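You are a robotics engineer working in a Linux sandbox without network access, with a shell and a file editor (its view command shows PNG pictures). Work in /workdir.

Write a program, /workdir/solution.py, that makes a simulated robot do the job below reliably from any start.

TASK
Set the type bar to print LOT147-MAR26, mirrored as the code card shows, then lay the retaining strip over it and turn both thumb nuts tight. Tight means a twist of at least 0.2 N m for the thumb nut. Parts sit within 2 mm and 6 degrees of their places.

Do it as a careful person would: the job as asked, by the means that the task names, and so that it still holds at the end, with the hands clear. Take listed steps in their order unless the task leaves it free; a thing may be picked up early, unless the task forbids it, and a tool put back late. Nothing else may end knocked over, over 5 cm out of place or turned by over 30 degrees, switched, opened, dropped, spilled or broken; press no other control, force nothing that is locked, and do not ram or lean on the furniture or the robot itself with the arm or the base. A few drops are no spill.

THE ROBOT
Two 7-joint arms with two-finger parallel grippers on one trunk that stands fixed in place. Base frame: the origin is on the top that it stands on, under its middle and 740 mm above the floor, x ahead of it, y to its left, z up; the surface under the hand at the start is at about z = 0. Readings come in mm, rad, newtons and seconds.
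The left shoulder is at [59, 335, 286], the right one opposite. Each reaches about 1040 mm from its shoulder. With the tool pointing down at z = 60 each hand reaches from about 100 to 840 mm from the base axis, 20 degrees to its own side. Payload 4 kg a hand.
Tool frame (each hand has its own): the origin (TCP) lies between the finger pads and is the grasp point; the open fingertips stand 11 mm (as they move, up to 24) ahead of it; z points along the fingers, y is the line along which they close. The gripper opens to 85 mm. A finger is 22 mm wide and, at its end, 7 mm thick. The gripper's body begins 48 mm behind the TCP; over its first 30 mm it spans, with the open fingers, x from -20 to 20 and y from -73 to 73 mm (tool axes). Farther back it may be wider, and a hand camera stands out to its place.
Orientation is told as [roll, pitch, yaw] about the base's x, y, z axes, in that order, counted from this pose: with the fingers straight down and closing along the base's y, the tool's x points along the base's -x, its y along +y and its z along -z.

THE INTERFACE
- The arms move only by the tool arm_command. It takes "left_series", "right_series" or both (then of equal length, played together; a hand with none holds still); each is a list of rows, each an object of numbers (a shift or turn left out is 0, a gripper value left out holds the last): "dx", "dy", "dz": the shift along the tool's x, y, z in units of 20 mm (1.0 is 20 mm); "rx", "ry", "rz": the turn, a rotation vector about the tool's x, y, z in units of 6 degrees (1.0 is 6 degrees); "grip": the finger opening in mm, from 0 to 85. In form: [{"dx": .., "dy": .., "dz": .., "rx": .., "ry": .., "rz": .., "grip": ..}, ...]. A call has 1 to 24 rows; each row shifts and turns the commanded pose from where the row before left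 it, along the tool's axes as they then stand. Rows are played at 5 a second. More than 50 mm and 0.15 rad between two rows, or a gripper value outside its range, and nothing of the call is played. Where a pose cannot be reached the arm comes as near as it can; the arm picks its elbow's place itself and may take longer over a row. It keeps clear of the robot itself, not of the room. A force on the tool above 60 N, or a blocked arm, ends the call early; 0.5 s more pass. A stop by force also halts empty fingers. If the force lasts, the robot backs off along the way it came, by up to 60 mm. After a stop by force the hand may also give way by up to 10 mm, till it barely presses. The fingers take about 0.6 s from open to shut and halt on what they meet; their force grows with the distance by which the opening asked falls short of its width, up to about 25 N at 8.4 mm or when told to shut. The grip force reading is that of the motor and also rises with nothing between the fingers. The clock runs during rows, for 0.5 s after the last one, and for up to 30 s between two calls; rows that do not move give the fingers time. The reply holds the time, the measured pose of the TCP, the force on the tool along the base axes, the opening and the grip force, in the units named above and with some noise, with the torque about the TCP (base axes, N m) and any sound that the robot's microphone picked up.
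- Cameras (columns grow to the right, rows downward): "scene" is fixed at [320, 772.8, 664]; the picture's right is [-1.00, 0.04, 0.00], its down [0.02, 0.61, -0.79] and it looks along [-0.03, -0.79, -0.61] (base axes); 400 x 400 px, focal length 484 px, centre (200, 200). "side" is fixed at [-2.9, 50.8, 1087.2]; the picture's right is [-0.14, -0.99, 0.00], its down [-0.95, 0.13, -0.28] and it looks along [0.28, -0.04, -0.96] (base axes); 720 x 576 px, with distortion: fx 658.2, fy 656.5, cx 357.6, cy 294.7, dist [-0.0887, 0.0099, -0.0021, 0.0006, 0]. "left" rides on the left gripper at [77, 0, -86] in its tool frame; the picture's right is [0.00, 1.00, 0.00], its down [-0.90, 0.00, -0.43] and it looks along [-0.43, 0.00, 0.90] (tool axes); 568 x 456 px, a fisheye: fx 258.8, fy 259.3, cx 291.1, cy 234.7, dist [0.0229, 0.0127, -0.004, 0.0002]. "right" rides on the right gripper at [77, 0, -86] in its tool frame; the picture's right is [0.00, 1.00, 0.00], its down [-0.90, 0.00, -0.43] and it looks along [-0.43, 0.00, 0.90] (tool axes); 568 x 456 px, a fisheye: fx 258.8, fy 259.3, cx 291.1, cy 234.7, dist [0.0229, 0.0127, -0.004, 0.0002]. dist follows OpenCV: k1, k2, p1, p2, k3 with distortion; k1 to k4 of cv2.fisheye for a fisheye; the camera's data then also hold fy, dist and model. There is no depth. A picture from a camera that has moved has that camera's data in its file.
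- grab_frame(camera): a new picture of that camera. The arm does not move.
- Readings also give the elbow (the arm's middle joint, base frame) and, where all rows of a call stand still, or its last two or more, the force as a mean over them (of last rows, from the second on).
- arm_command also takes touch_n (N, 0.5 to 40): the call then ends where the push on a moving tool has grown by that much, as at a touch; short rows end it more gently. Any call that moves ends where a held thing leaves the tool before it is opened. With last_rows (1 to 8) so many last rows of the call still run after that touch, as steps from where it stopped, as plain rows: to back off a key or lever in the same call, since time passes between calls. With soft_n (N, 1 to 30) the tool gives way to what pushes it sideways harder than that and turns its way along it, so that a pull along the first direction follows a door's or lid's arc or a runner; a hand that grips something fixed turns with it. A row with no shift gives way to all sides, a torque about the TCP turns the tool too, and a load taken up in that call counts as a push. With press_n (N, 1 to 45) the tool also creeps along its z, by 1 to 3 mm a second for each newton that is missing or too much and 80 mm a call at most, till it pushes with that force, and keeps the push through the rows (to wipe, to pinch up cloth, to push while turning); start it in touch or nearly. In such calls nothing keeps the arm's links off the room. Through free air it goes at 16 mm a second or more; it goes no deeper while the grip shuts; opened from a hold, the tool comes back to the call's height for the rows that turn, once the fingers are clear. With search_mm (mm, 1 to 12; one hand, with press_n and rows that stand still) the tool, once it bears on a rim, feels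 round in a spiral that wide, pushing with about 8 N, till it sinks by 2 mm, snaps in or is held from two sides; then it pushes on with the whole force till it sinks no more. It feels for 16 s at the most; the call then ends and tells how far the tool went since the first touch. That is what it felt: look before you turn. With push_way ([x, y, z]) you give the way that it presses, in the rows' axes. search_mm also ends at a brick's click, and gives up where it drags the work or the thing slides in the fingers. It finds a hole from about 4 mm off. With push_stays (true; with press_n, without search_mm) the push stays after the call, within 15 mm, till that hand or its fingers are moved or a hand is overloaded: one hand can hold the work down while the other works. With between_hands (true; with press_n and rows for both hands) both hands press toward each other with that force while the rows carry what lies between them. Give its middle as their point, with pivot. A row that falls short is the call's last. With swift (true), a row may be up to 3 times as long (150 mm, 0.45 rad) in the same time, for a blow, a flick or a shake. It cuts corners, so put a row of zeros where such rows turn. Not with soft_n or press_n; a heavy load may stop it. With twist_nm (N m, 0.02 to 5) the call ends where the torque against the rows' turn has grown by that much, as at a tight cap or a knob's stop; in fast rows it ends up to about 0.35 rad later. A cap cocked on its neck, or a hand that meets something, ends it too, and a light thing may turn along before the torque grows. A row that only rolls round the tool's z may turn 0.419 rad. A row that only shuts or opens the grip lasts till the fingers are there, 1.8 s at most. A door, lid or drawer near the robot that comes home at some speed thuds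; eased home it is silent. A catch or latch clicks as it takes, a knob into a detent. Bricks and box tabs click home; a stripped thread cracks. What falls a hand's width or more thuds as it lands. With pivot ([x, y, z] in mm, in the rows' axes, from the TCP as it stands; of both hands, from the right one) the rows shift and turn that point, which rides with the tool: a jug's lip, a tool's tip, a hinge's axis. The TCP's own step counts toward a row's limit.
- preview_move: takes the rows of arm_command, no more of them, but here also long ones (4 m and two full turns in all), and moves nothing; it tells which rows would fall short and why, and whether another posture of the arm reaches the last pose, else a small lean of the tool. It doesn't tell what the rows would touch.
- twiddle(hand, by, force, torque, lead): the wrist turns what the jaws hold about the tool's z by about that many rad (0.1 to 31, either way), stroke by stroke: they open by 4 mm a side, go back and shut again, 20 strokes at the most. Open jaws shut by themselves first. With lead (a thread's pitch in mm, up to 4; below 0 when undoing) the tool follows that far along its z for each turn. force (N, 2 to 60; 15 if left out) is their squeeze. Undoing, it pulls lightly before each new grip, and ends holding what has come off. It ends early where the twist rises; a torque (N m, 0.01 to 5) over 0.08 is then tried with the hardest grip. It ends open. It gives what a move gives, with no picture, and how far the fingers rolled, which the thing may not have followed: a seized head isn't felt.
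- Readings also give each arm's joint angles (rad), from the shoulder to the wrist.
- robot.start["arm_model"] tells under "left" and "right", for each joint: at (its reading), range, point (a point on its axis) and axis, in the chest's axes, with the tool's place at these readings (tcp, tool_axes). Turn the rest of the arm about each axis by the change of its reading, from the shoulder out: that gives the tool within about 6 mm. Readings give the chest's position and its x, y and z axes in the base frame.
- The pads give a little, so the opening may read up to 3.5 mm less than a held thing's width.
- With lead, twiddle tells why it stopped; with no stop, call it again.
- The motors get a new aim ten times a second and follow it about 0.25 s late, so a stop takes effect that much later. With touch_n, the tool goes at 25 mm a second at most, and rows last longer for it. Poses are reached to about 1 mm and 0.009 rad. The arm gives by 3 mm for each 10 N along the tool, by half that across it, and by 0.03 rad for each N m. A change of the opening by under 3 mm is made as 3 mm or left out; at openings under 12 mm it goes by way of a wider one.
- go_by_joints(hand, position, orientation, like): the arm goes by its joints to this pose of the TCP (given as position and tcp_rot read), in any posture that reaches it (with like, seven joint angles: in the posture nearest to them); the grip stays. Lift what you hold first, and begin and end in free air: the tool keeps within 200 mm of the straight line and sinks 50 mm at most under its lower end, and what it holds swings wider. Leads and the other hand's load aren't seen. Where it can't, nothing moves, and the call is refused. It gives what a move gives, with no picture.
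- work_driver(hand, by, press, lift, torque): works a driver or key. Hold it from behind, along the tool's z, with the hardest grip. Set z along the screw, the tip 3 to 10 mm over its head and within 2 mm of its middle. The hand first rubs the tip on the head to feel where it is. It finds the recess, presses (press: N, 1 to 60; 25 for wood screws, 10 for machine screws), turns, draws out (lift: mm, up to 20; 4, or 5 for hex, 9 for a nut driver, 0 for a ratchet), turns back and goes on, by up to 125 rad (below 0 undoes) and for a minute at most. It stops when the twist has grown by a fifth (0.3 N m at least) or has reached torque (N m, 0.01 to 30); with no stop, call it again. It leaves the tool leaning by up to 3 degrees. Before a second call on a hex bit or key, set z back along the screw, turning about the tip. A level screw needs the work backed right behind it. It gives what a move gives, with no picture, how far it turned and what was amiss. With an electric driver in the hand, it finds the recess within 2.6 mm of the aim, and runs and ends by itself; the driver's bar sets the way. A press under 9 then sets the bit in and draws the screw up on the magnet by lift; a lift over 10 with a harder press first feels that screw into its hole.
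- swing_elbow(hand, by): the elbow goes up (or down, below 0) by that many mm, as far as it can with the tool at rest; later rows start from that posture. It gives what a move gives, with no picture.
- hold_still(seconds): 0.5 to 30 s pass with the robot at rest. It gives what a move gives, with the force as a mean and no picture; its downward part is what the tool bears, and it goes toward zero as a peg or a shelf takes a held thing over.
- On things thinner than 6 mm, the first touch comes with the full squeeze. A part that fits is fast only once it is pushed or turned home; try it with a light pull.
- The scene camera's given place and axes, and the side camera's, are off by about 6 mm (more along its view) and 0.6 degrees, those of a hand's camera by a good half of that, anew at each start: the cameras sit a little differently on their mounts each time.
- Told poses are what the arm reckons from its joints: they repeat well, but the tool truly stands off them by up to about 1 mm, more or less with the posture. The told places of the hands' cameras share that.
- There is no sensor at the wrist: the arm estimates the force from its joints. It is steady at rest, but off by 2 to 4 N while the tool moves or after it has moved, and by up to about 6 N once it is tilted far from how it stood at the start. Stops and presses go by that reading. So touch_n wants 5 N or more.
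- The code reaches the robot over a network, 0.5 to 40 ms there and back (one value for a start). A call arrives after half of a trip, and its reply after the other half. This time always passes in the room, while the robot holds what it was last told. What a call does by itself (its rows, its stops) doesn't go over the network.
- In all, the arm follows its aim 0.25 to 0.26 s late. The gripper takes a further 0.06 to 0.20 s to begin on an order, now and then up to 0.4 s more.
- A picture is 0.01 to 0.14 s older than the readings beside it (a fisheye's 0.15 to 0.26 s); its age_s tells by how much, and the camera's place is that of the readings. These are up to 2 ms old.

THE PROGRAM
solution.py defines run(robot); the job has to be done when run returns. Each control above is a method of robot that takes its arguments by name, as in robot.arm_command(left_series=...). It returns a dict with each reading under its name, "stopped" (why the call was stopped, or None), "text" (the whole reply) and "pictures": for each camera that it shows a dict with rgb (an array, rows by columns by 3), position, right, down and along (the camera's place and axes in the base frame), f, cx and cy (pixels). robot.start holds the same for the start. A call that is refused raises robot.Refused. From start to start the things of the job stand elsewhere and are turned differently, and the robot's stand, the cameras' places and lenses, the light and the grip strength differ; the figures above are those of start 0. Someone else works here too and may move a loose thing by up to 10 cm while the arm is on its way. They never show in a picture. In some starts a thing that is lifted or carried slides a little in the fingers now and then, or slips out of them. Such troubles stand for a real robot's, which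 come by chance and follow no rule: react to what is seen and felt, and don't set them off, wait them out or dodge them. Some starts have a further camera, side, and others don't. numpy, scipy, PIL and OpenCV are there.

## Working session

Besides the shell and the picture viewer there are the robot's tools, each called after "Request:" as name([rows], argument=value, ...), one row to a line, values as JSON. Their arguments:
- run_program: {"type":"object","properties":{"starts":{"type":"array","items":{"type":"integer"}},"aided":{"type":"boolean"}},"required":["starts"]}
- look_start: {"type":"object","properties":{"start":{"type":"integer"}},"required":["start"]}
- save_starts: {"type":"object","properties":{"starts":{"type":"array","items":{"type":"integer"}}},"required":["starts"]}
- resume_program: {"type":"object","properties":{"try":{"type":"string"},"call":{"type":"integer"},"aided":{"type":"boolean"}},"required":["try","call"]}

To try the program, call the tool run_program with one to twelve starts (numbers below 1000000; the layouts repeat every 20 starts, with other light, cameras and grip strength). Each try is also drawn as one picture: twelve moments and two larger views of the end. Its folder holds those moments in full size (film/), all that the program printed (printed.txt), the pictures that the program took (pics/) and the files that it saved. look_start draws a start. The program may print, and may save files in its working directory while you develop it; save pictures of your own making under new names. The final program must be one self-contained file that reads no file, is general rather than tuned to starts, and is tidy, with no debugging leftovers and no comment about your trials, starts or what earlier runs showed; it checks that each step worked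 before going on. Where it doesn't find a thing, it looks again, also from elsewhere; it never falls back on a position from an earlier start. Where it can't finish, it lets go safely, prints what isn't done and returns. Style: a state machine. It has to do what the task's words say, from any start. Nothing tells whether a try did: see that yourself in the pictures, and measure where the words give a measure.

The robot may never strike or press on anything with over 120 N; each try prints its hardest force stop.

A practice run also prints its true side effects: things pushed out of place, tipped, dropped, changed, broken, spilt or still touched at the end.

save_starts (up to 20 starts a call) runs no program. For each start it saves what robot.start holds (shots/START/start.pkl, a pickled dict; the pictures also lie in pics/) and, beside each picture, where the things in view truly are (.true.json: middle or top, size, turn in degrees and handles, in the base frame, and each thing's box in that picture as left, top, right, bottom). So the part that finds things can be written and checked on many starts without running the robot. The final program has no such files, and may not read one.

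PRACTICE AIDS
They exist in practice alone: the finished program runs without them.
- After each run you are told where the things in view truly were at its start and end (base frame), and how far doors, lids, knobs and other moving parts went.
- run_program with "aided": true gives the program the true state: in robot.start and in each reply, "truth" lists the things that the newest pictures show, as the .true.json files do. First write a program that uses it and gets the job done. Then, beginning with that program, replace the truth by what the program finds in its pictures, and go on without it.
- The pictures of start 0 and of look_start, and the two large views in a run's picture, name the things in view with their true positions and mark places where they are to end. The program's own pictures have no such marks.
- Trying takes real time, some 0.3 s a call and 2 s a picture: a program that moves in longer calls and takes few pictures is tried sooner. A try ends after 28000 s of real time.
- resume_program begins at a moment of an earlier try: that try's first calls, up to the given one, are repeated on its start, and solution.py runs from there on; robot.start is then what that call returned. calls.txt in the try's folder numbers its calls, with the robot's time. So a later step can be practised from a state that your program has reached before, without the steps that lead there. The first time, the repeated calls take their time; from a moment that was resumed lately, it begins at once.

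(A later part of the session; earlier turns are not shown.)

```bash
cd /workdir; cat mk.sh; wc -l src/*; cat src/a_head.py src/b_vision.py src/c_arm.py
```

```text
#!/bin/bash
cd /workdir
if [ "$1" = final ]; then cat src/[a-y]_*.py > solution.py; else cat src/[a-y]_*.py dev/hook.py $1 > solution.py; fi
mkdir -p /tmp/chk; cd /tmp/chk; PYTHONDONTWRITEBYTECODE=1 PYTHONPATH=$PYTHONPATH:/workdir python -c "import solution" && wc -l /workdir/solution.py; date
  169 src/a_head.py
  384 src/b_vision.py
  163 src/c_arm.py
  203 src/d_parts.py
  134 src/e_scene.py
  132 src/f_plan.py
  272 src/g_job.py
 1457 total
"""Sets LOT147-MAR26 in the type bar, lays the retaining strip over it and tightens both thumb nuts.

Everything is found with the two hand cameras, whose mounts are calibrated on the empty bar.
Lengths are in mm and angles in degrees, in the base frame unless a name says otherwise.
"""
import itertools
import math
from dataclasses import dataclass, replace
from functools import lru_cache

import cv2
import numpy as np
from scipy import ndimage
from scipy.optimize import least_squares
from scipy.spatial.transform import Rotation

CODE = "LOT147-MAR26"

# The bar's x axis runs from its last pocket to its first one, at the robot's right; slugs and strip lie alike.
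BAR_SIZE, BAR_TOP, PLATE_SIZE, PLATE_TOP = (283.6, 44.2), 34.0, (330.0, 66.0), 12.0
POCKET_SIZE, POCKET_PITCH, POCKET_FLOOR = (15.3, 25.2), 17.0, 22.0
STUD_X, STUD_TOP = 123.5, 50.0
SLUG_THICK, SLUG_HEAD, SLUG_FOOT, SLUG_LEDGE, SLUG_HIGH, GLYPH_Z = 14.0, 18.0, 24.0, 12.0, 34.0, 33.2
TRAY_FLOOR = 4.0
STRIP_SIZE, STRIP_THICK, WINDOW_SIZE, REST_TOP = (282.0, 42.0), 8.0, (205.8, 19.5), 12.0
NUT_WIDE, NUT_HIGH, NUT_BORE, THREAD_PITCH = 26.0, 12.0, 6.0, 1.0
CARD_HIGH, CARD_LEAN = 265.0, 0.36

# The strokes of each sign as it prints, on a grid of 4 by 6 units of 2 mm.
FONT = {
    "L": [[(0, 6), (0, 0), (4, 0)]],
    "O": [[(1, 0), (0, 1), (0, 5), (1, 6), (3, 6), (4, 5), (4, 1), (3, 0), (1, 0)]],
    "T": [[(0, 6), (4, 6)], [(2, 6), (2, 0)]],
    "M": [[(0, 0), (0, 6), (2, 2.6), (4, 6), (4, 0)]],
    "A": [[(0, 0), (2, 6), (4, 0)], [(0.7, 2), (3.3, 2)]],
    "R": [[(0, 0), (0, 6), (3, 6), (4, 5), (4, 4), (3, 3), (0, 3)], [(2, 3), (4, 0)]],
    "F": [[(4, 6), (0, 6), (0, 0)], [(0, 3), (3, 3)]],
    "-": [[(0, 3), (4, 3)]],
    "1": [[(0.5, 4.5), (2, 6), (2, 0)], [(0.3, 0), (3.7, 0)]],
    "2": [[(0, 5), (1, 6), (3, 6), (4, 5), (4, 4), (0, 0), (4, 0)]],
    "3": [[(0, 6), (4, 6), (2, 3.5), (3, 3.5), (4, 2.5), (4, 1), (3, 0), (0, 0)]],
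    "4": [[(3, 0), (3, 6), (0, 2), (4, 2)]],
    "5": [[(4, 6), (0, 6), (0, 3.5), (3, 3.5), (4, 2.5), (4, 1), (3, 0), (0, 0)]],
    "6": [[(3.5, 6), (1.5, 6), (0, 4), (0, 1), (1, 0), (3, 0), (4, 1), (4, 2.5), (3, 3.5), (0, 3.5)]],
    "7": [[(0, 6), (4, 6), (1.5, 0)]],
}
SYMMETRIC = "O-"


# ---------------------------------------------------------------- geometry

UP = np.array([0.0, 0.0, 1.0])
TOOL_DOWN = np.diag([-1.0, 1.0, -1.0])
CAMERA_AT = np.array([77.0, 0.0, -86.0])


def about_y(angle):
    c, s = math.cos(math.radians(angle)), math.sin(math.radians(angle))
    return np.array([[c, 0, s], [0, 1, 0], [-s, 0, c]])


def about_z(angle):
    c, s = math.cos(math.radians(angle)), math.sin(math.radians(angle))
    return np.array([[c, -s, 0], [s, c, 0], [0, 0, 1]])


def wrapped(angle, period=360.0):
    return (angle + period / 2) % period - period / 2


def apart(a, b):
    """The level distance of two points."""
    return math.hypot(a[0] - b[0], a[1] - b[1])


@dataclass(frozen=True, eq=False)
class Place:
    """Where a thing stands: the middle of its underside and its turn about the vertical."""
    p: np.ndarray
    yaw: float = 0.0

    def point(self, local):
        return self.p + np.asarray(local, float) @ about_z(self.yaw).T

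    def local(self, point):
        return (np.asarray(point, float) - self.p) @ about_z(self.yaw)

    def shifted(self, x=0.0, y=0.0, z=0.0):
        return Place(self.point([x, y, z]), self.yaw)


@dataclass(frozen=True, eq=False)
class Pose:
    """A pose of the tool: pointing down, turned by yaw, then tilted about its closing line (camera up)."""
    p: np.ndarray
    yaw: float
    tilt: float = 0.0

    @property
    def axes(self):
        return about_z(self.yaw) @ TOOL_DOWN @ about_y(self.tilt)

    def raised(self, by):
        return replace(self, p=self.p + by * UP)

    def at_least(self, height):
        return self.raised(max(0.0, height - self.p[2]))

    def toward(self, other, part):
        return Pose(self.p + part * (other.p - self.p), self.yaw + part * (other.yaw - self.yaw),
                    self.tilt + part * (other.tilt - self.tilt))


def line(start, end, step=45.0, turn=8.0):
    """Poses from start (left out) to end, in steps of at most that shift and turn."""
    count = max(1, math.ceil(np.linalg.norm(end.p - start.p) / step),
                math.ceil(math.hypot(end.yaw - start.yaw, end.tilt - start.tilt) / turn))
    return [start.toward(end, (i + 1) / count) for i in range(count)]


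def grid(half_x, half_y, step):
    """Points of a level grid about the origin, x by y by 3."""
    nx, ny = round(half_x / step), round(half_y / step)
    x, y = np.meshgrid(np.arange(-nx, nx + 1) * step, np.arange(-ny, ny + 1) * step, indexing="ij")
    return np.dstack([x, y, np.zeros_like(x)]).astype(float)


def outline(size, pieces=(1, 1), centre=0.0):
    """The edges of a level rectangle, anticlockwise and cut into pieces, as pairs of points."""
    corners = np.array([(-1, -1, 0), (1, -1, 0), (1, 1, 0), (-1, 1, 0)]) * [size[0] / 2, size[1] / 2, 0]
    corners += [centre, 0, 0]
    edges = []
    for i in range(4):
        marks = np.linspace(corners[i], corners[(i + 1) % 4], pieces[i % 2] + 1)
        edges += zip(marks[:-1], marks[1:])
    return np.array(edges)


def along(edges, count=10):
    part = np.linspace(0.1, 0.9, count)[None, :, None]
    return edges[:, :1] * (1 - part) + edges[:, 1:] * part


def box_gap(points, place, size):
    """The level distance of points from a rectangle, below 0 inside it."""
    over = np.abs(place.local(points)[..., :2]) - np.asarray(size) / 2
    return np.linalg.norm(np.maximum(over, 0), axis=-1) + np.minimum(over.max(axis=-1), 0)


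def pocket_x(index):
    return ((len(CODE) - 1) / 2 - index) * POCKET_PITCH


def tip_ahead(opening):
    """How far the fingertips stand ahead of the TCP."""
    return float(np.interp(opening, [0, 18, 26, 42, 60, 85], [24.0, 24.4, 24.1, 22.6, 19.2, 11.0]))


@lru_cache(maxsize=None)
def hand_hull(opening):
    """Points on the outside of fingers, gripper, cameras and wrist, in the tool frame."""
    tip, half = tip_ahead(opening), opening / 2
    points = [(x, side * y, tip - back) for back, thick in ((0, 7.5), (9, 8), (18, 10), (28, 17), (40, 27))
              for x in (-11, -4, 4, 11) for side in (-1, 1) for y in (half, half + thick)]
    blocks = [((-20, 20), 70, (-48, -78)), ((70, 97), 15, (-76, -112)), ((82,), 48, (-130, -155)),
              ((-58,), 18, (-80, -125))]
    points += [(x, side * y, z) for xs, y, zs in blocks for x in xs for side in (-1, 0, 1) for z in zs]
    points += [(46 * math.cos(a), 46 * math.sin(a), z) for a in np.arange(8) * math.pi / 4 for z in (-95, -190, -290)]
    return np.array(points, float)


# ---------------------------------------------------------------- vision

def sample(image, pixels):
    """The image at these (column, row) pairs."""
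    count = pixels.size // 2
    rows = np.resize(pixels.astype(np.float32), (count // 256 + 1, 256, 2))
    values = cv2.remap(image, rows, None, cv2.INTER_LINEAR, borderMode=cv2.BORDER_REPLICATE)
    return values.reshape((-1,) + image.shape[2:])[:count].reshape(pixels.shape[:-1] + image.shape[2:])


class Eye:
    """What is known of one hand's camera: the error of its mount and its colours for wood and paper."""

    def __init__(self):
        self.mount = np.zeros(6)
        self.wood, self.paper = -0.45, 0.0


class View:
    """One picture of a hand's fisheye camera."""

    def __init__(self, picture, eye, tcp, tool, opening):
        self.eye, self.tcp, self.tool, self.opening = eye, tcp, tool, opening
        rgb = np.asarray(picture["rgb"], np.float32)[..., :3]
        self.light, self.red, self.blue = rgb.mean(axis=2), rgb[..., 0], rgb[..., 2]
        self.log_light = np.log(self.light + 15)
        self.colour = np.log(cv2.GaussianBlur(rgb, (0, 0), 0.6) + 6)
        self.blueness = self.colour[..., 2] - self.colour[..., 0]
        u, _, v = np.linalg.svd(np.array([picture["right"], picture["down"], picture["along"]], float).T)
        self.told_axes, self.told_place = u @ v, tcp + tool @ CAMERA_AT
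        self.focal = np.array([picture["f"], picture.get("fy", picture["f"])], float)
        self.centre = np.array([picture["cx"], picture["cy"]], float)
        self.lens = np.array(picture["dist"][:4], float)

    @property
    def tone(self):
        """Blueness on a scale with the table's wood at 0 and white paper at 1."""
        return (self.blueness - np.float32(self.eye.wood)) / np.float32(self.eye.paper - self.eye.wood)

    @property
    def place(self):
        return self.told_place + self.told_axes @ self.eye.mount[:3]

    def in_camera(self, points, mount=None):
        mount = self.eye.mount if mount is None else mount
        return ((points - self.told_place) @ self.told_axes - mount[:3]) @ Rotation.from_rotvec(mount[3:]).as_matrix()

    def project(self, points, mount=None):
        q = self.in_camera(points, mount)
        off = np.hypot(q[..., 0], q[..., 1]) + 1e-9
        angle = np.arctan2(off, q[..., 2])
        a2, k = angle ** 2, self.lens
        bent = angle * (1 + a2 * (k[0] + a2 * (k[1] + a2 * (k[2] + a2 * k[3]))))
        return q[..., :2] * (bent / off)[..., None] * self.focal + self.centre

    def sees(self, points):
        """Which points lie in the picture and are not hidden by the gripper."""
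        q, pixels = self.in_camera(points), self.project(points)
        seen = q[..., 2] > 0.5 * np.linalg.norm(q, axis=-1)
        seen &= np.all((pixels > 4) & (pixels < np.array(self.light.shape[::-1]) - 5), axis=-1)
        origin, ray = (self.place - self.tcp) @ self.tool, (points - self.place) @ self.tool
        tip, half = tip_ahead(self.opening), self.opening / 2
        for x, front in ((20.0, -10.0), (12.0, tip + 2), (-12.0, tip + 2)):
            part = (x - origin[0]) / np.minimum(ray[..., 0], -1e-6)
            y, z = np.abs(origin[1] + part * ray[..., 1]), origin[2] + part * ray[..., 2]
            finger = (z < front) & (y > half - 1) & (y < half + 12 + 0.8 * (tip - z))
            seen &= ~((part < 1) & (finger | (z < -45)))
        return seen

    def at(self, image, points):
        return sample(image, self.project(points))

    def at_height(self, point, height):
        """The point of that height on the line of sight through a point."""
        ray = point - self.place
        return self.place + ray * ((height - self.place[2]) / ray[..., 2])[..., None]


def mosaic(views, points, channel):
    """A channel at these points, each from the view that looks at it most steeply, and which points were seen."""
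    values, best = None, np.zeros(points.shape[:-1])
    for view in views:
        ray = view.place - points
        steep = np.where(view.sees(points), ray[..., 2] / np.linalg.norm(ray, axis=-1), 0.0)
        seen = view.at(getattr(view, channel), points)
        values = np.zeros_like(seen) if values is None else values
        better = steep > best
        values[better], best[better] = seen[better], steep[better]
    return values, best > 0


def disc(radius):
    return cv2.getStructuringElement(cv2.MORPH_ELLIPSE, (2 * radius + 1, 2 * radius + 1))


def morph(mask, operation, radius):
    return cv2.morphologyEx(mask.astype(np.uint8), operation, disc(radius)).astype(bool)


def blobs(mask, least):
    """The connected parts of a mask with at least that many cells, the largest first."""
    labels, count = ndimage.label(mask)
    sizes = np.bincount(labels.ravel(), minlength=count + 1)[1:]
    return [labels == i + 1 for i in np.argsort(-sizes) if sizes[i] >= least]


def peaks(score, least, spacing):
    """The cells of a score's local maxima, the highest first."""
    cells = np.argwhere((score >= ndimage.maximum_filter(score, spacing)) & (score > least))
    return sorted(map(tuple, cells), key=lambda cell: -score[cell])


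def long_box(points):
    """The place and size of the least rectangle round level points, its x axis toward the robot's right."""
    (x, y), (a, b), yaw = cv2.minAreaRect(points[:, :2].astype(np.float32))
    if a < b:
        a, b, yaw = b, a, yaw + 90
    return Place(np.array([x, y, 0.0]), wrapped(yaw + 90, 180) - 90), (a, b)


def learn_colours(view):
    """Takes the camera's colours from a view of the table with a card at its far side."""
    points = grid(250, 300, 4) + [view.place[0] + 60, view.place[1], 0]
    values = view.at(view.blueness, points)[view.sees(points) & (view.at(view.light, points) > 45)]
    levels = np.arange(-1.4, 0.8, 0.01)
    counts = ndimage.gaussian_filter1d(np.histogram(values, np.r_[levels, 0.8] - 0.005)[0].astype(float), 3)
    wood = levels[np.argmax(counts * (levels < np.percentile(values, 45)))]
    view.eye.wood = wood
    tops = counts * (counts >= ndimage.maximum_filter1d(counts, 11)) * (np.abs(levels - wood - 0.55) < 0.3)
    view.eye.paper = levels[np.argmax(tops)] if tops.any() else wood + 0.45


def find_edges(image, pixels, window):
    """Finds the falling edge next to each row of pixels: a point on it, its normal and its contrast per pixel."""
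    tangent = pixels[:, -1] - pixels[:, 0]
    normal = tangent[:, ::-1] * [-1, 1] / (np.linalg.norm(tangent, axis=1, keepdims=True) + 1e-9)
    offsets = np.arange(-window - 1, window + 1.01, 0.25)
    profile = sample(image, pixels[:, :, None] + normal[:, None, None] * offsets[:, None]).mean(axis=1)
    fall = -4 * ndimage.gaussian_filter1d(profile, 2.0, axis=1, order=1, mode="nearest")
    tops = np.where(fall >= ndimage.maximum_filter1d(fall, 3, axis=1), fall, 0) * (np.abs(offsets) <= window)
    top = np.argmax(tops * np.exp(-0.5 * (offsets / (0.6 * window)) ** 2), axis=1).clip(1, len(offsets) - 2)
    rows = np.arange(len(pixels))
    before, peak, after = fall[rows, top - 1], fall[rows, top], fall[rows, top + 1]
    offset = offsets[top] + 0.125 * (before - after) / np.minimum(before - 2 * peak + after, -1e-9)
    return pixels.mean(axis=1) + normal * offset[:, None], normal, tops[rows, top]


def fit_edges(images, project, usable, start, doubt, contrast, windows):
    """Fits a model's parameters so that its edges, which project(parameters) draws into each image, lie on
    falling edges there. Gives the parameters and the share of the usable edges that agree."""
    fitted = prior = np.array(start, float)
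    for window in windows:
        found = [find_edges(image, pixels, window) for image, pixels in zip(images, project(fitted))]
        points, normals, contrasts = (np.concatenate(part) for part in zip(*found))
        good = usable & (contrasts > contrast)

        def misses(x):
< truncated lines 342-440 >
...is=-1, keepdims=True) + 1e-6)


COARSE, FINE = Patch(6, 8, 1.0, 0.5), Patch(5.5, 7.5, 0.5, 0.35)


def fit_glyph(view, sign, face):
    """Refines the place of a face that shows this sign; gives it with the match, 1 at best."""
    def moved(x):
        return Place(face.point([x[0], x[1], 0]), face.yaw + x[2])

    def residuals(x):
        return FINE.pattern(view.at(view.log_light, moved(x).point(FINE.points)).ravel()) - FINE.glyphs[sign]

    x, steps = np.zeros(3), np.diag([0.25, 0.25, 2.0])
    for _ in range(6):
        slopes = np.array([residuals(x + step) - residuals(x - step) for step in steps]).T / 2
        x -= steps @ np.clip(np.linalg.lstsq(slopes, residuals(x), rcond=None)[0], -3, 3)
    return moved(x), 1 - 0.5 * np.sum(residuals(x) ** 2)


def read_face(view, point, reach=4, signs=tuple(FONT), turns=tuple(range(0, 360, 10))):
    """The likeliest signs of a face near a point, as (match, sign, place of the face), the best first."""
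    field = grid(6 + reach, 8 + reach, 1.0)
    soft = cv2.GaussianBlur(view.log_light, (0, 0), 0.6)
    patches = view.at(soft, np.array([Place(point, turn).point(field) for turn in turns]))
    windows = np.lib.stride_tricks.sliding_window_view(patches, COARSE.points.shape[:2], axis=(1, 2))
    match = COARSE.pattern(windows.reshape(windows.shape[:3] + (-1,))) @ np.float32([COARSE.glyphs[sign] for sign in signs]).T
    readings = []
    for index in np.argsort(-match.max(axis=(0, 1, 2)))[:4]:
        turn, i, j = np.unravel_index(np.argmax(match[..., index]), match.shape[:3])
        sign = signs[index]
        face, score = fit_glyph(view, sign, Place(point, turns[turn]).shifted(i - reach, j - reach))
        readings.append((score, sign, face))
    return sorted(readings, key=lambda reading: -reading[0])


def looks_like_face(view, sign, face):
    """Whether the whole face is in sight, with dark strokes on an even, pale ground."""
    points, ink = face.point(FINE.points), glyph_ink(sign, FINE.points, 0.35)
    light, ground = view.at(view.light, points), ink < 0.1
    white, evenness = np.median(light[ground]), 0.85 if sign == "-" else 0.55
    return bool(view.sees(points[::11, ::15]).all() and np.median(light[ink > 0.85]) < 0.5 * white
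                and np.percentile(light[ground], 8) > evenness * white and 0.35 < np.median(view.at(view.tone, points)[ground]) < 1.6)


def find_faces(view, centre, reach, allowed):
    """Reads the upturned slug faces at the height of centre; allowed(points) tells where they may be."""
    points = grid(reach, reach, 1.0) + centre
    light, tone = view.at(view.light, points), view.at(view.tone, points)
    white = cv2.morphologyEx(light, cv2.MORPH_CLOSE, disc(3))
    pale = cv2.GaussianBlur((tone > 0.25).astype(np.float32), (0, 0), 3.0)
    ink = cv2.GaussianBlur(np.where(tone > 0.1, 1 - light / (white + 1), 0).astype(np.float32), (0, 0), 3.5)
    score = ink * (pale > 0.6) * view.sees(points) * allowed(points)
    faces = []
    for cell in peaks(score, 0.04, 11)[:30]:
        best, second = read_face(view, points[cell])[:2]
        if best[0] > 0.77 and 1 - second[0] > 1.2 * (1 - best[0]) and looks_like_face(view, *best[1:]):
            faces.append(best)
    return sorted(faces, key=lambda face: -face[0])


def find_nuts(views, centre, half_x, half_y, allowed):
    """Brass rings with a dark bore whose tops lie at the height of centre, as (score, middle), the best first."""
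    step = 1.5
    points = grid(half_x, half_y, step) + centre
    offsets = grid(24, 24, step)
    radius, bearing = np.hypot(offsets[..., 0], offsets[..., 1]), np.arctan2(offsets[..., 1], offsets[..., 0])

    def mean(image, inner, outer, sector=True):
        kernel = ((radius >= inner) & (radius <= outer) & sector).astype(np.float32)
        return cv2.filter2D(image, -1, kernel / kernel.sum(), borderType=cv2.BORDER_REPLICATE)

    found = []
    for view in views:
        colour, tone = view.at(view.colour, points), view.at(view.tone, points)
        light = colour[..., :2].mean(axis=2)
        brass = np.dstack([1.5 * light, colour[..., 1] - colour[..., 2]])
        rims = []
        for middle in np.arange(8) * math.pi / 4:
            sector = np.cos(bearing - middle) > 0.9
            rims.append(np.linalg.norm(mean(brass, 6, 11, sector) - mean(brass, 16, 21, sector), axis=2))
        rim = np.sort(rims, axis=0)[1:4].mean(axis=0)
        bore = np.min([mean(light, 5, 10, np.cos(bearing - middle) > 0.7) for middle in np.arange(4) * math.pi / 2], axis=0)
        score = np.sqrt(np.maximum(bore - mean(light, 0, 2.2), 0) * rim) * (mean(tone, 5, 11) < 0.25)
        score *= morph(view.sees(points), cv2.MORPH_ERODE, 7) & allowed(points)
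        found += [(score[cell], points[cell]) for cell in peaks(score, 0.22, 15)]
    nuts = []
    for score, point in sorted(found, key=lambda nut: -nut[0]):
        if all(apart(point, other) > 20 for _, other in nuts):
            nuts.append((score, point))
    return nuts


def find_bore(view, top, reach=2.0):
    """The middle of a nut's bore near a point of its top, and how much darker it is than the brass."""
    shifts, patch = grid(reach, reach, 0.2).reshape(-1, 3), grid(6, 6, 0.5).reshape(-1, 3)
    radius = np.linalg.norm(patch, axis=1)
    light = view.at(view.light, top + shifts[:, None] + patch)
    bore, brass = (light[:, ring].mean(axis=1) for ring in (radius <= NUT_BORE / 2, (radius > 3.4) & (radius < 5.5)))
    best = np.argmax(brass - bore)
    return top + shifts[best], 1 - bore[best] / (brass[best] + 1)


def find_strip(views, near):
    """The place of the blue strip in a region of points at about its height."""
    tone, seen = mosaic(views, near, "tone")
    for blob in blobs(morph(seen & (tone > 1.7), cv2.MORPH_CLOSE, 2), 500):
        place, size = long_box(near[blob])
        if abs(size[0] - STRIP_SIZE[0]) < 30 and abs(size[1] - STRIP_SIZE[1]) < 16:
            return place
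    return None


def fit_strip(view, strip, doubt, reach):
    """Fits the strip's top face, from a guess of its place. Gives the place, the slopes across and along it
    in degrees, and the share of its edges that agree. doubt is for x, y, z, yaw and the slopes."""
    blue = view.blue - np.float32(math.exp(view.eye.wood)) * view.red
    points, middle = along(STRIP_EDGES), best_place(view, blue, STRIP_EDGES, strip, reach, [-12, -6, 0] if doubt[2] > 5 else [0]).p

    def placed(x):
        return middle + x[:3] + points @ Rotation.from_euler("xyz", [x[4], x[5], strip.yaw + x[3]], degrees=True).as_matrix().T

    usable = view.sees(placed(np.zeros(6))).all(axis=1)
    x, share = fit_edges([blue], lambda x: [view.project(placed(x))], usable, np.zeros(6), np.array(doubt, float),
                         2.0, (7, 4, 2.5, 1.5))
    return Place(middle + x[:3], strip.yaw + x[3]), x[4:], share


# ---------------------------------------------------------------- arms

WRIST_BEHIND, NEAREST, FARTHEST, MOST_TWIST = 309.5, 253.0, 718.0, 178.0
FOREARM, HIGHEST_ELBOW = 315.0, (44.0, 418.0)
STILL = {"dx": 0.0}


class Trouble(Exception):
    """A step that did not work."""


class Arm:
    """One arm with its hand camera. It keeps the commanded pose, from which the robot's rows count."""

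    def __init__(self, name, robot):
        self.name, self.robot, self.eye = name, robot, Eye()
        model = robot.start["arm_model"][name]
        self.shoulder = np.array(robot.start["chest position"]) + [*model["point"][0][:2], model["point"][1][2]]
        self.side = math.copysign(1.0, self.shoulder[1])
        self.swing_sense, self.twist_sense = (math.copysign(1.0, model["axis"][joint][2]) for joint in (0, 6))
        self.take_over(robot.start)
        self.opening = self.value("gripper_width")
        self.parking = self.wound(Pose(np.array([390.0, 520.0 * self.side, 330.0]), 180.0))
        self.bar = None

    def value(self, what):
        return self.reading[f"{self.name}_{what}"]

    def measured(self):
        axes = Rotation.from_euler("xyz", self.value("tcp_rot")).as_matrix() @ TOOL_DOWN
        return np.array(self.value("position"), float), axes

    def bearing(self, point):
        return math.degrees(math.atan2(point[1] - self.shoulder[1], point[0] - self.shoulder[0]))

    def twist(self, pose):
        """About the last joint's angle: 0 with the camera facing away from the shoulder."""
        return pose.yaw - self.bearing(pose.p - WRIST_BEHIND * pose.axes[:, 2]) - 180

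    def wound(self, pose):
        """The same pose with the yaw that lies within the last joint's range."""
        twist = self.twist(pose)
        return replace(pose, yaw=pose.yaw + wrapped(twist) - twist)

    def stretch(self, pose):
        return np.linalg.norm(pose.p - WRIST_BEHIND * pose.axes[:, 2] - self.shoulder)

    def reaches(self, pose, slack=0.0):
        return NEAREST - slack < self.stretch(pose) < FARTHEST + slack and abs(self.twist(pose)) < MOST_TWIST + 5 * slack

    def eased(self, pose):
        """The pose, pushed away from the shoulder where the wrist is too near or the upper arm would stand upright."""
        wrist = pose.p - WRIST_BEHIND * pose.axes[:, 2] - self.shoulder
        out, least = math.hypot(*wrist[:2]), math.sqrt(max(0.0, (NEAREST + 5) ** 2 - wrist[2] ** 2))
        if wrist[2] > HIGHEST_ELBOW[1] - FOREARM:
            least = max(least, HIGHEST_ELBOW[0] + math.sqrt(FOREARM ** 2 - min(0.0, wrist[2] - HIGHEST_ELBOW[1]) ** 2))
        return replace(pose, p=pose.p + wrist * [1, 1, 0] * max(0.0, least / out - 1))

    def strain(self, pose):
        """0 in the middle of the arm's range, about 1 at each of its limits."""
        stretch = self.stretch(pose)
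        return (max(0.0, 1 - min(stretch - NEAREST, FARTHEST - stretch) / 25) ** 2
                + max(0.0, (abs(self.twist(pose)) - 120) / 45) ** 2)

    def rows(self, poses):
        """The rows that lead through poses; a number among them sets the opening."""
        rows, p, axes = [], self.tcp, self.axes
        for pose in poses:
            if isinstance(pose, Pose):
                shift = (pose.p - p) @ axes / 20
                turn = Rotation.from_matrix(axes.T @ pose.axes).as_rotvec(degrees=True) / 6
                rows.append({key: round(float(v), 5) for key, v in zip(("dx", "dy", "dz", "rx", "ry", "rz"), [*shift, *turn])})
                p, axes = pose.p, pose.axes
            else:
                rows.append({"grip": float(pose)})
        return rows

    def take_over(self, reading):
        """Accepts a reply after which the commanded pose is the measured one."""
        self.reading = reading
        self.tcp, self.axes = p, axes = self.measured()
        rough = self.bearing(p) + 180 + self.twist_sense * math.degrees(self.value("joint angles")[6])
        yaw = rough + wrapped(math.degrees(math.atan2(-axes[0, 1], axes[1, 1])) - rough)
        self.pose = Pose(p, yaw, math.degrees(math.atan2(axes[2, 0], -axes[2, 2])))

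    def pose_reached(self):
        """The commanded pose, set right by the measured shift and turn."""
        p, axes = self.measured()
        turn = axes @ self.pose.axes.T
        return Pose(p, self.pose.yaw + math.degrees(math.atan2(turn[1, 0], turn[0, 0])), self.pose.tilt)

    def play(self, steps, opening=None, free=True, **guards):
        """Moves through poses and openings. Gives the reason where the robot stopped early, else None."""
        for first in range(0, len(steps), 24):
            part = steps[first:first + 24]
            rows = self.rows(part)
            if opening is not None and first == 0:
                rows[0]["grip"] = self.opening = float(opening)
            reading = self.robot.arm_command(**{f"{self.name}_series": rows}, **guards)
            self.opening = next((step for step in reversed(part) if not isinstance(step, Pose)), self.opening)
            if any("out of reach" in key for key in reading):
                self.take_over(reading)
                raise Trouble(f"the {self.name} hand could not reach its aim")
            if reading["stopped"]:
                self.take_over(reading)
                return reading["stopped"]
            self.reading = reading
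            self.pose = next((step for step in reversed(part) if isinstance(step, Pose)), self.pose)
            self.tcp, self.axes = self.pose.p, self.pose.axes
        if free:
            p, axes = self.measured()
            self.tcp = self.tcp + 0.3 * (p - self.tcp)
            self.axes = self.axes @ Rotation.from_rotvec(0.3 * Rotation.from_matrix(self.axes.T @ axes).as_rotvec()).as_matrix()
        return None

    def move(self, steps, opening=None, free=True):
        stopped = self.play(steps, opening, free)
        if stopped:
            raise Trouble(f"the {self.name} hand was stopped: {stopped}")

    def go(self, pose, opening=None, step=45.0):
        """Straight to a pose, to rest there."""
        self.move(line(self.pose, pose, step) + [pose] * 2, opening)

    def lower(self, quick, slow=0.0, force=6.0):
        """Goes down by quick, then more gently by slow, till it touches. Tells whether it did."""
        start, turn = self.pose, self.pose.raised(-quick)
        steps = (line(start, turn, 5.0) if quick > 0 else []) + (line(turn, turn.raised(-slow), 2.0) if slow > 0 else [])
        stopped = self.play(steps, touch_n=force)
        if stopped and "force on the tool changed" not in stopped:
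            raise Trouble(f"the {self.name} hand was stopped: {stopped}")
        if stopped:
            self.pose = start.raised(self.tcp[2] - start.p[2])
            self.tcp, self.axes = self.pose.p, self.pose.axes
        return bool(stopped)

    def feel_in(self, force, width):
        """Presses straight down and feels round for the hole under what the hand holds."""
        way = [float(v) for v in -UP @ self.axes]
        self.take_over(self.robot.arm_command(**{f"{self.name}_series": [STILL] * 2}, press_n=force,
                                              search_mm=width, push_way=way))

    @property
    def is_bent_back(self):
        """Whether the shoulder is turned half round, which leaves it little room to swing."""
        return self.value("joint angles")[1] < -0.08

    def straighten(self):
        swing, twist = math.radians(self.bearing(self.pose.p)), math.radians(self.twist(self.pose))
        like = [self.swing_sense * swing, 0.2, 0.0, 1.7, 0.0, 1.25, self.twist_sense * twist]
        self.take_over(self.robot.go_by_joints(hand=self.name, position=self.value("position"),
                                               orientation=self.value("tcp_rot"), like=like))

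    def grip(self, opening):
        """Opens or shuts the fingers and gives the width at which they stand."""
        self.move([opening], free=False)
        return self.value("gripper_width")

    def view(self, picture=None):
        picture = picture or self.robot.grab_frame(camera=self.name)["pictures"][self.name]
        return View(picture, self.eye, *self.measured(), self.value("gripper_width"))
```

```bash
cd /workdir; cat src/d_parts.py src/e_scene.py
```

```text
# ---------------------------------------------------------------- parts

@dataclass(frozen=True, eq=False)
class Grasp:
    """How an arm holds a part: with the tool at pose, the part stands at place."""
    arm: Arm
    pose: Pose
    place: Place
    width: float

    def pose_for(self, place):
        """The pose of the tool that brings the part to this place."""
        turn = wrapped(place.yaw - self.place.yaw)
        return self.arm.wound(Pose(place.p + about_z(turn) @ (self.pose.p - self.place.p), self.pose.yaw + turn, self.pose.tilt))

    def place_at(self, tcp, axes):
        """Where the part is with the tool there."""
        turn = axes @ self.pose.axes.T
        return Place(tcp + turn @ (self.place.p - self.pose.p), self.place.yaw + math.degrees(math.atan2(turn[1, 0], turn[0, 0])))


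def triangulate(first, first_point, second, second_point):
    """The point on the second view's line of sight that lies nearest to the first view's."""
    slopes = [(point - view.place) / (point - view.place)[2] for view, point in ((first, first_point), (second, second_point))]
    parting, miss = slopes[1] - slopes[0], first.at_height(first_point, second_point[2]) - second_point
    return second_point + slopes[1] * (miss @ parting) / (parting @ parting)


def level(height, levels):
    """A measured height, or the known level that it stands for."""
    nearest = min(levels, key=lambda known: abs(known - height))
    return nearest if abs(nearest - height) < 2.5 else max(height, 0.0)


class Part:
    """A loose thing of the job. Its place is None as long as it is not known."""
    name = ""
    size, high = (0.0, 0.0), 0.0
    tip_height, finger_room, grip_aside = 0.0, 16.0, 0.0
    look_height, seat_doubt = 100.0, 4.0
    rim, seat, release_room, swing = 0.0, 0.0, 10.0, 0.0

    def __init__(self):
        self.place, self.done, self.troubles = None, False, 0

    def corners(self, place):
        rim = outline(self.size, (math.ceil(self.size[0] / 15), 2))[:, 0]
        return place.point(np.concatenate([rim, rim + self.high * UP]))

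    def grasp(self, arm, turn, tilt, width):
        """The grasp with the tool turned against the part and tilted by these angles."""
        pose = Pose(np.zeros(3), self.place.yaw + turn, tilt)
        tip = self.tip_height + 11 * abs(math.sin(math.radians(tilt)))
        middle = self.place.point([0.0 if tilt or turn % 180 else self.grip_aside, 0.0, (tip + self.high) / 2])
        reach = tip_ahead(width) + (self.high - tip) / 2 / pose.axes[2, 2]
        tcp = middle - reach * pose.axes[:, 2]
        return Grasp(arm, arm.wound(replace(pose, p=tcp)), self.place, width)

    def grasps(self, arm):
        """The grasps from which the part can be put in its place."""
        return [self.grasp(arm, turn, 0.0, self.size[1]) for turn in (0.0, 180.0)]

    def other_grasps(self, arm):
        """The grasps that only serve to bring the part to a better spot."""
        return []

    def targets(self, grasp):
        """The places in which the part is right, as the arm that holds it reckons them."""
        raise NotImplementedError

    def sight(self, view, scene):
        """Finds the part anywhere in a view. Tells whether it did."""
        raise NotImplementedError

    def measure(self, first, second):
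        """The exact place from the view in which it was sighted and a closer one, or None."""
        raise NotImplementedError

    def find_near(self, view, place):
        """The exact place of the part where it is expected within a few millimetres, or None."""
        raise NotImplementedError

    def find_in_hand(self, view, place):
        return self.find_near(view, place)


class Slug(Part):
    size, high = (SLUG_THICK, SLUG_FOOT), SLUG_HIGH
    tip_height, grip_aside = SLUG_LEDGE + 3.5, -3.0
    rim, seat = BAR_TOP, POCKET_FLOOR

    def __init__(self, sign):
        super().__init__()
        self.sign, self.name = sign, f"slug {sign}"

    def grasps(self, arm):
        return [self.grasp(arm, turn, 0.0, SLUG_HEAD) for turn in (0.0, 180.0)]

    def other_grasps(self, arm):
        return [self.grasp(arm, turn, tilt, SLUG_THICK if turn % 180 else SLUG_HEAD)
                for turn in (0.0, 90.0, 180.0, 270.0) for tilt in (0.0, -15.0, 15.0, -30.0, 30.0)]

    def targets(self, grasp):
        return [grasp.arm.bar.shifted(pocket_x(CODE.index(self.sign)), 0.0, POCKET_FLOOR)]

    def stand_under(self, face, yaw):
        """The place of the slug with that face; a sign that reads alike both ways is taken as turned near yaw."""
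        turn = yaw + wrapped(face.yaw - yaw, 180) if self.sign in SYMMETRIC else face.yaw
        return Place(face.p - GLYPH_Z * UP, turn)

    def sight(self, view, scene):
        return self in scene.read_slugs(view, self.place.p + GLYPH_Z * UP)

    def measure(self, first, second):
        sighted, near = self.find_near(first, self.place), self.find_near(second, self.place, 7)
        if sighted is None or near is None:
            return None
        face = triangulate(first, sighted.p + GLYPH_Z * UP, second, near.p + GLYPH_Z * UP)
        height = level(face[2] - GLYPH_Z, (0.0, TRAY_FLOOR))
        return Place(second.at_height(face, height + GLYPH_Z) - GLYPH_Z * UP, near.yaw)

    def find_near(self, view, place, reach=4):
        match, _, face = read_face(view, place.p + GLYPH_Z * UP, reach, [self.sign], place.yaw + np.arange(-10, 11, 10))[0]
        return self.stand_under(face, place.yaw) if match > 0.76 else None

    def find_in_hand(self, view, place):
        """The fingers set the slug's turn and its place along their closing line."""
        seen = self.find_near(view, place)
        if seen is None or abs(wrapped(seen.yaw - place.yaw)) > 8:
            return None
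        return Place(seen.p - (seen.p - view.tcp) @ view.tool[:, 1] * view.tool[:, 1], place.yaw)


class Strip(Part):
    name = "retaining strip"
    size, high = STRIP_SIZE, STRIP_THICK
    tip_height = 2.0
    look_height = 220.0
    rim, seat, release_room = POCKET_FLOOR + SLUG_HIGH, BAR_TOP, 14.0

    def targets(self, grasp):
        bar = grasp.arm.bar
        return [Place(bar.p + BAR_TOP * UP, bar.yaw + turn) for turn in (0.0, 180.0)]

    def sight(self, view, scene):
        rough = find_strip([view], grid(240, 300, 2.5) + self.place.p + STRIP_THICK * UP)
        if rough is not None:
            place, _, share = fit_strip(view, Place(rough.p + self.place.p[2] * UP, rough.yaw), (6, 6, 8, 2, 0.1, 0.1), 8)
            self.place = Place(np.r_[place.p[:2], level(place.p[2], (0.0, REST_TOP))], place.yaw)
        return rough is not None and share > 0.6

    def measure(self, first, second):
        return self.find_near(second, self.place)

    def find_near(self, view, place):
        found, _, share = fit_strip(view, place, (3, 3, 0.1, 2, 0.1, 0.1), 8)
        return found if share > 0.4 else None

    def find_in_hand(self, view, place):
        found, slopes, share = fit_strip(view, place, (3, 3, 1, 2, 0.5, 2), 5)
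        return Place(np.r_[found.p[:2], place.p[2]], found.yaw) if share > 0.5 and abs(slopes[1]) < 2 else None


class Nut(Part):
    size, high = (NUT_WIDE, NUT_WIDE), NUT_HIGH
    tip_height, finger_room, seat_doubt = 2.5, 18.0, 1.0
    rim, seat, release_room, swing = STUD_TOP, STUD_TOP - 2.0, 7.0, 70.0

    def __init__(self, end):
        super().__init__()
        self.end, self.name = end, "right thumb nut" if end > 0 else "left thumb nut"

    def grasps(self, arm):
        return [self.grasp(arm, turn, 0.0, NUT_WIDE) for turn in np.arange(0.0, 360.0, 30.0)]

    def other_grasps(self, arm):
        return [self.grasp(arm, turn, tilt, NUT_WIDE) for turn in np.arange(0.0, 360.0, 45.0) for tilt in (-15.0, 15.0, -30.0, 30.0)]

    def targets(self, grasp):
        bar = grasp.arm.bar
        first_stroke = bar.yaw + self.swing / 2 + grasp.place.yaw - grasp.pose.yaw
        return [Place(bar.point([self.end * STUD_X, 0.0, self.seat]), first_stroke + turn) for turn in (0.0, 180.0)]

    def sight(self, view, scene):
        top = self.place.p + NUT_HIGH * UP
        found = [point for score, point in find_nuts([view], top, 120, 120, scene.is_table) if score > 0.4]
        if found:
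            self.place = Place(min(found, key=lambda point: apart(point, top)) - NUT_HIGH * UP, scene.bar.yaw)
        return bool(found)

    def measure(self, first, second):
        sighted, near = self.find_near(first, self.place), self.find_near(second, self.place, 4.0)
        if sighted is None or near is None:
            return None
        top = triangulate(first, sighted.p + NUT_HIGH * UP, second, near.p + NUT_HIGH * UP)
        height = level(top[2] - NUT_HIGH, (0.0, TRAY_FLOOR))
        return Place(second.at_height(top, height + NUT_HIGH) - NUT_HIGH * UP, near.yaw)

    def find_near(self, view, place, reach=3.0):
        top, darkness = find_bore(view, place.p + NUT_HIGH * UP, reach)
        return Place(top - NUT_HIGH * UP, place.yaw) if darkness > 0.2 else None


# ---------------------------------------------------------------- scene

TABLE_MIDDLE, TABLE_HALF, CELL = np.array([370.0, 0.0, 0.0]), (330.0, 580.0), 2.5
MAST_COLUMNS, ARM_RADIUS, HAND_RADIUS = [((10.0, 0.0), 60.0, 150.0), ((-10.0, 0.0), 45.0, np.inf)], 55.0, 80.0
LOOSE_TOP = TRAY_FLOOR + SLUG_HIGH


class Scene:
    """Where the things stand, as far as the cameras have told, and how much room they leave."""

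    def __init__(self, arms):
        self.arms = arms
        self.slugs = {sign: Slug(sign) for sign in FONT}
        self.strip, self.nuts = Strip(), [Nut(1), Nut(-1)]
        self.steps = [self.slugs[sign] for sign in CODE] + [self.strip] + self.nuts
        self.bar, self.specks, self.trays = None, [], []
        self.card_y = self.card_x = np.zeros(1)

    def loose(self):
        return [part for part in [*self.slugs.values(), self.strip, *self.nuts] if part.place is not None and not part.done]

    def survey(self, views):
        """Takes the places of everything that is not yet put in from views of the whole table."""
        table = grid(*TABLE_HALF, CELL) + TABLE_MIDDLE
        self.bar = self.bar or self.find_bar(views, table + 18 * UP)
        if self.bar is None:
            raise Trouble("the type bar is not in sight")
        if not self.strip.done:
            strip = find_strip(views, table + (REST_TOP + STRIP_THICK) * UP)
            self.strip.place = strip and Place(strip.p + REST_TOP * UP, strip.yaw)
        self.find_cards(views, table)
        self.find_specks(views, table + 28 * UP)
        waiting = [nut for nut in self.nuts if not nut.done]
        found = [point for score, point in find_nuts(views, TABLE_MIDDLE + NUT_HIGH * UP, *TABLE_HALF, self.is_table) if score > 0.4]
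        found = sorted(found[:len(waiting)], key=lambda point: point[1])
        for nut in waiting:
            nut.place = Place(found.pop(0) - NUT_HIGH * UP, self.bar.yaw) if found else None

    @staticmethod
    def find_bar(views, table):
        tone, seen = mosaic(views, table, "tone")
        grey = morph(seen & (tone > 0.55) & (tone < 1.7), cv2.MORPH_CLOSE, 1)
        for blob in blobs(morph(grey, cv2.MORPH_OPEN, 7), 1500):
            place, size = long_box(table[blob])
            if abs(size[0] - PLATE_SIZE[0]) < 40 and abs(size[1] - PLATE_SIZE[1]) < 25:
                return place
        return None

    def find_cards(self, views, table):
        """Finds the line at the table's far side where the standing cards and other large things begin."""
        tone, seen = mosaic(views, table, "tone")
        pale = seen & (tone > 0.55) & (table[..., 0] > self.bar.p[0] + 100)
        if self.strip.place is not None:
            pale &= box_gap(table, self.strip.place, STRIP_SIZE) > 10
        large = morph(morph(pale, cv2.MORPH_CLOSE, 3), cv2.MORPH_OPEN, 8)
        front = np.where(large, table[..., 0], table[-1, 0, 0] - 60).min(axis=0)
        self.card_y = table[0, :, 1]
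        self.card_x = ndimage.grey_erosion(front, structure=-0.3 * CELL * np.abs(np.arange(-12, 13)))

    def find_specks(self, views, table):
        """Notes the small pale things on the table, which have to be read from close by."""
        tone, seen = mosaic(views, table, "tone")
        ground = cv2.medianBlur(np.clip(50 * tone + 128, 0, 255).astype(np.uint8), 25) / 50 - 128 / 50
        pale = morph(seen & (tone > np.maximum(ground + 0.45, 0.2)) & (tone < 1.7) & self.is_table(table), cv2.MORPH_OPEN, 1)
        specks = [table[blob].mean(axis=0) for blob in blobs(pale, 14) if blob.sum() < 500]
        self.specks = [speck for speck in specks if self.card_gap(speck * [1, 1, 0]) > 20]
        for slug in self.slugs.values():
            slug.place = slug.place if slug.done else None

    def read_slugs(self, view, centre):
        """Notes the places of the slugs that stand round a point at the height of their faces, and gives them."""
        read = []
        for _, sign, face in find_faces(view, centre, 120, self.is_table):
            slug = self.slugs[sign]
            if not slug.done and slug not in read:
                if slug.place is None or apart(slug.place.p, face.p) > 5:
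                    self.trays.append(Place(face.p * [1, 1, 0], face.yaw))
                slug.place = slug.stand_under(face, self.bar.yaw)
                self.specks = [speck for speck in self.specks if apart(speck, face.p) > 18]
                read.append(slug)
        return read

    def robot_gap(self, points):
        columns = MAST_COLUMNS + [(arm.shoulder[:2], ARM_RADIUS, np.inf) for arm in self.arms]
        return np.min([np.maximum(np.linalg.norm(points[..., :2] - middle, axis=-1) - radius, points[..., 2] - top)
                       for middle, radius, top in columns], axis=0)

    def card_gap(self, points):
        face = np.interp(points[..., 1], self.card_y, self.card_x) + CARD_LEAN * np.minimum(points[..., 2], CARD_HIGH)
        return np.maximum(face - points[..., 0], points[..., 2] - CARD_HIGH)

    def is_table(self, points):
        """Which points lie over the table or a tray."""
        level_points = points * [1, 1, 0]
        free = (self.card_gap(level_points) > 4) & (self.robot_gap(points) > 15) & (box_gap(points, self.bar, PLATE_SIZE) > 6)
        if self.strip.place is not None and not self.strip.done:
            free &= box_gap(points, self.strip.place, STRIP_SIZE) > 6
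        return free

    def tall_gap(self, points, arm):
        """The distance of points from the cards and from the rest of the robot, with its other hand parked."""
        other = next(other for other in self.arms if other is not arm).parking.p
        hand = np.maximum(np.linalg.norm(points[..., :2] - other[:2], axis=-1) - HAND_RADIUS, other[2] - 25 - points[..., 2])
        return np.minimum(np.minimum(self.card_gap(points), self.robot_gap(points)), hand).min()

    def travel_gap(self, points, arm):
        """The distance of points from everything, wherever the loose things may be."""
        bar = np.maximum(box_gap(points, self.bar, PLATE_SIZE), points[..., 2] - POCKET_FLOOR - SLUG_HIGH) if self.bar else np.inf
        return min(self.tall_gap(points, arm), np.min(bar), points[..., 2].min() - LOOSE_TOP)

    def low_gap(self, points, part):
        """The distance of points from the bar and from the loose things other than this part."""
        blocks = [(other.place, other.size, other.place.p[2] + other.high) for other in self.loose() if other is not part]
        blocks += [(Place(speck), (26.0, 26.0), LOOSE_TOP) for speck in self.specks]
        blocks += [(self.bar, PLATE_SIZE, PLATE_TOP), (self.bar, BAR_SIZE, POCKET_FLOOR + SLUG_HIGH)]
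        return min(np.maximum(box_gap(points, place, size), points[..., 2] - top).min() for place, size, top in blocks)

    def free_spots(self, part):
        """Points of the bare table beyond the bar that leave room for a hand, the nearest to the part first."""
        if part is self.strip:
            return []
        points = (grid(150, 60, 30) @ about_z(self.bar.yaw).T + self.bar.p + [130, 0, 0]).reshape(-1, 3)
        spots = [point for point in points if self.card_gap(point) > 60 and self.low_gap(point, part) > 40
                 and all(box_gap(point, tray, (76.0, 84.0)) > 25 for tray in self.trays)]
        return sorted(spots, key=lambda point: apart(point, part.place.p))


def hull_points(poses, opening, load=None):
    """The outside of the hand, and of a load given in the tool frame, at each of the poses."""
    hull = hand_hull(round(opening))
    hull = hull if load is None else np.concatenate([hull, load])
    return np.concatenate([pose.p + hull @ pose.axes.T for pose in poses])
```

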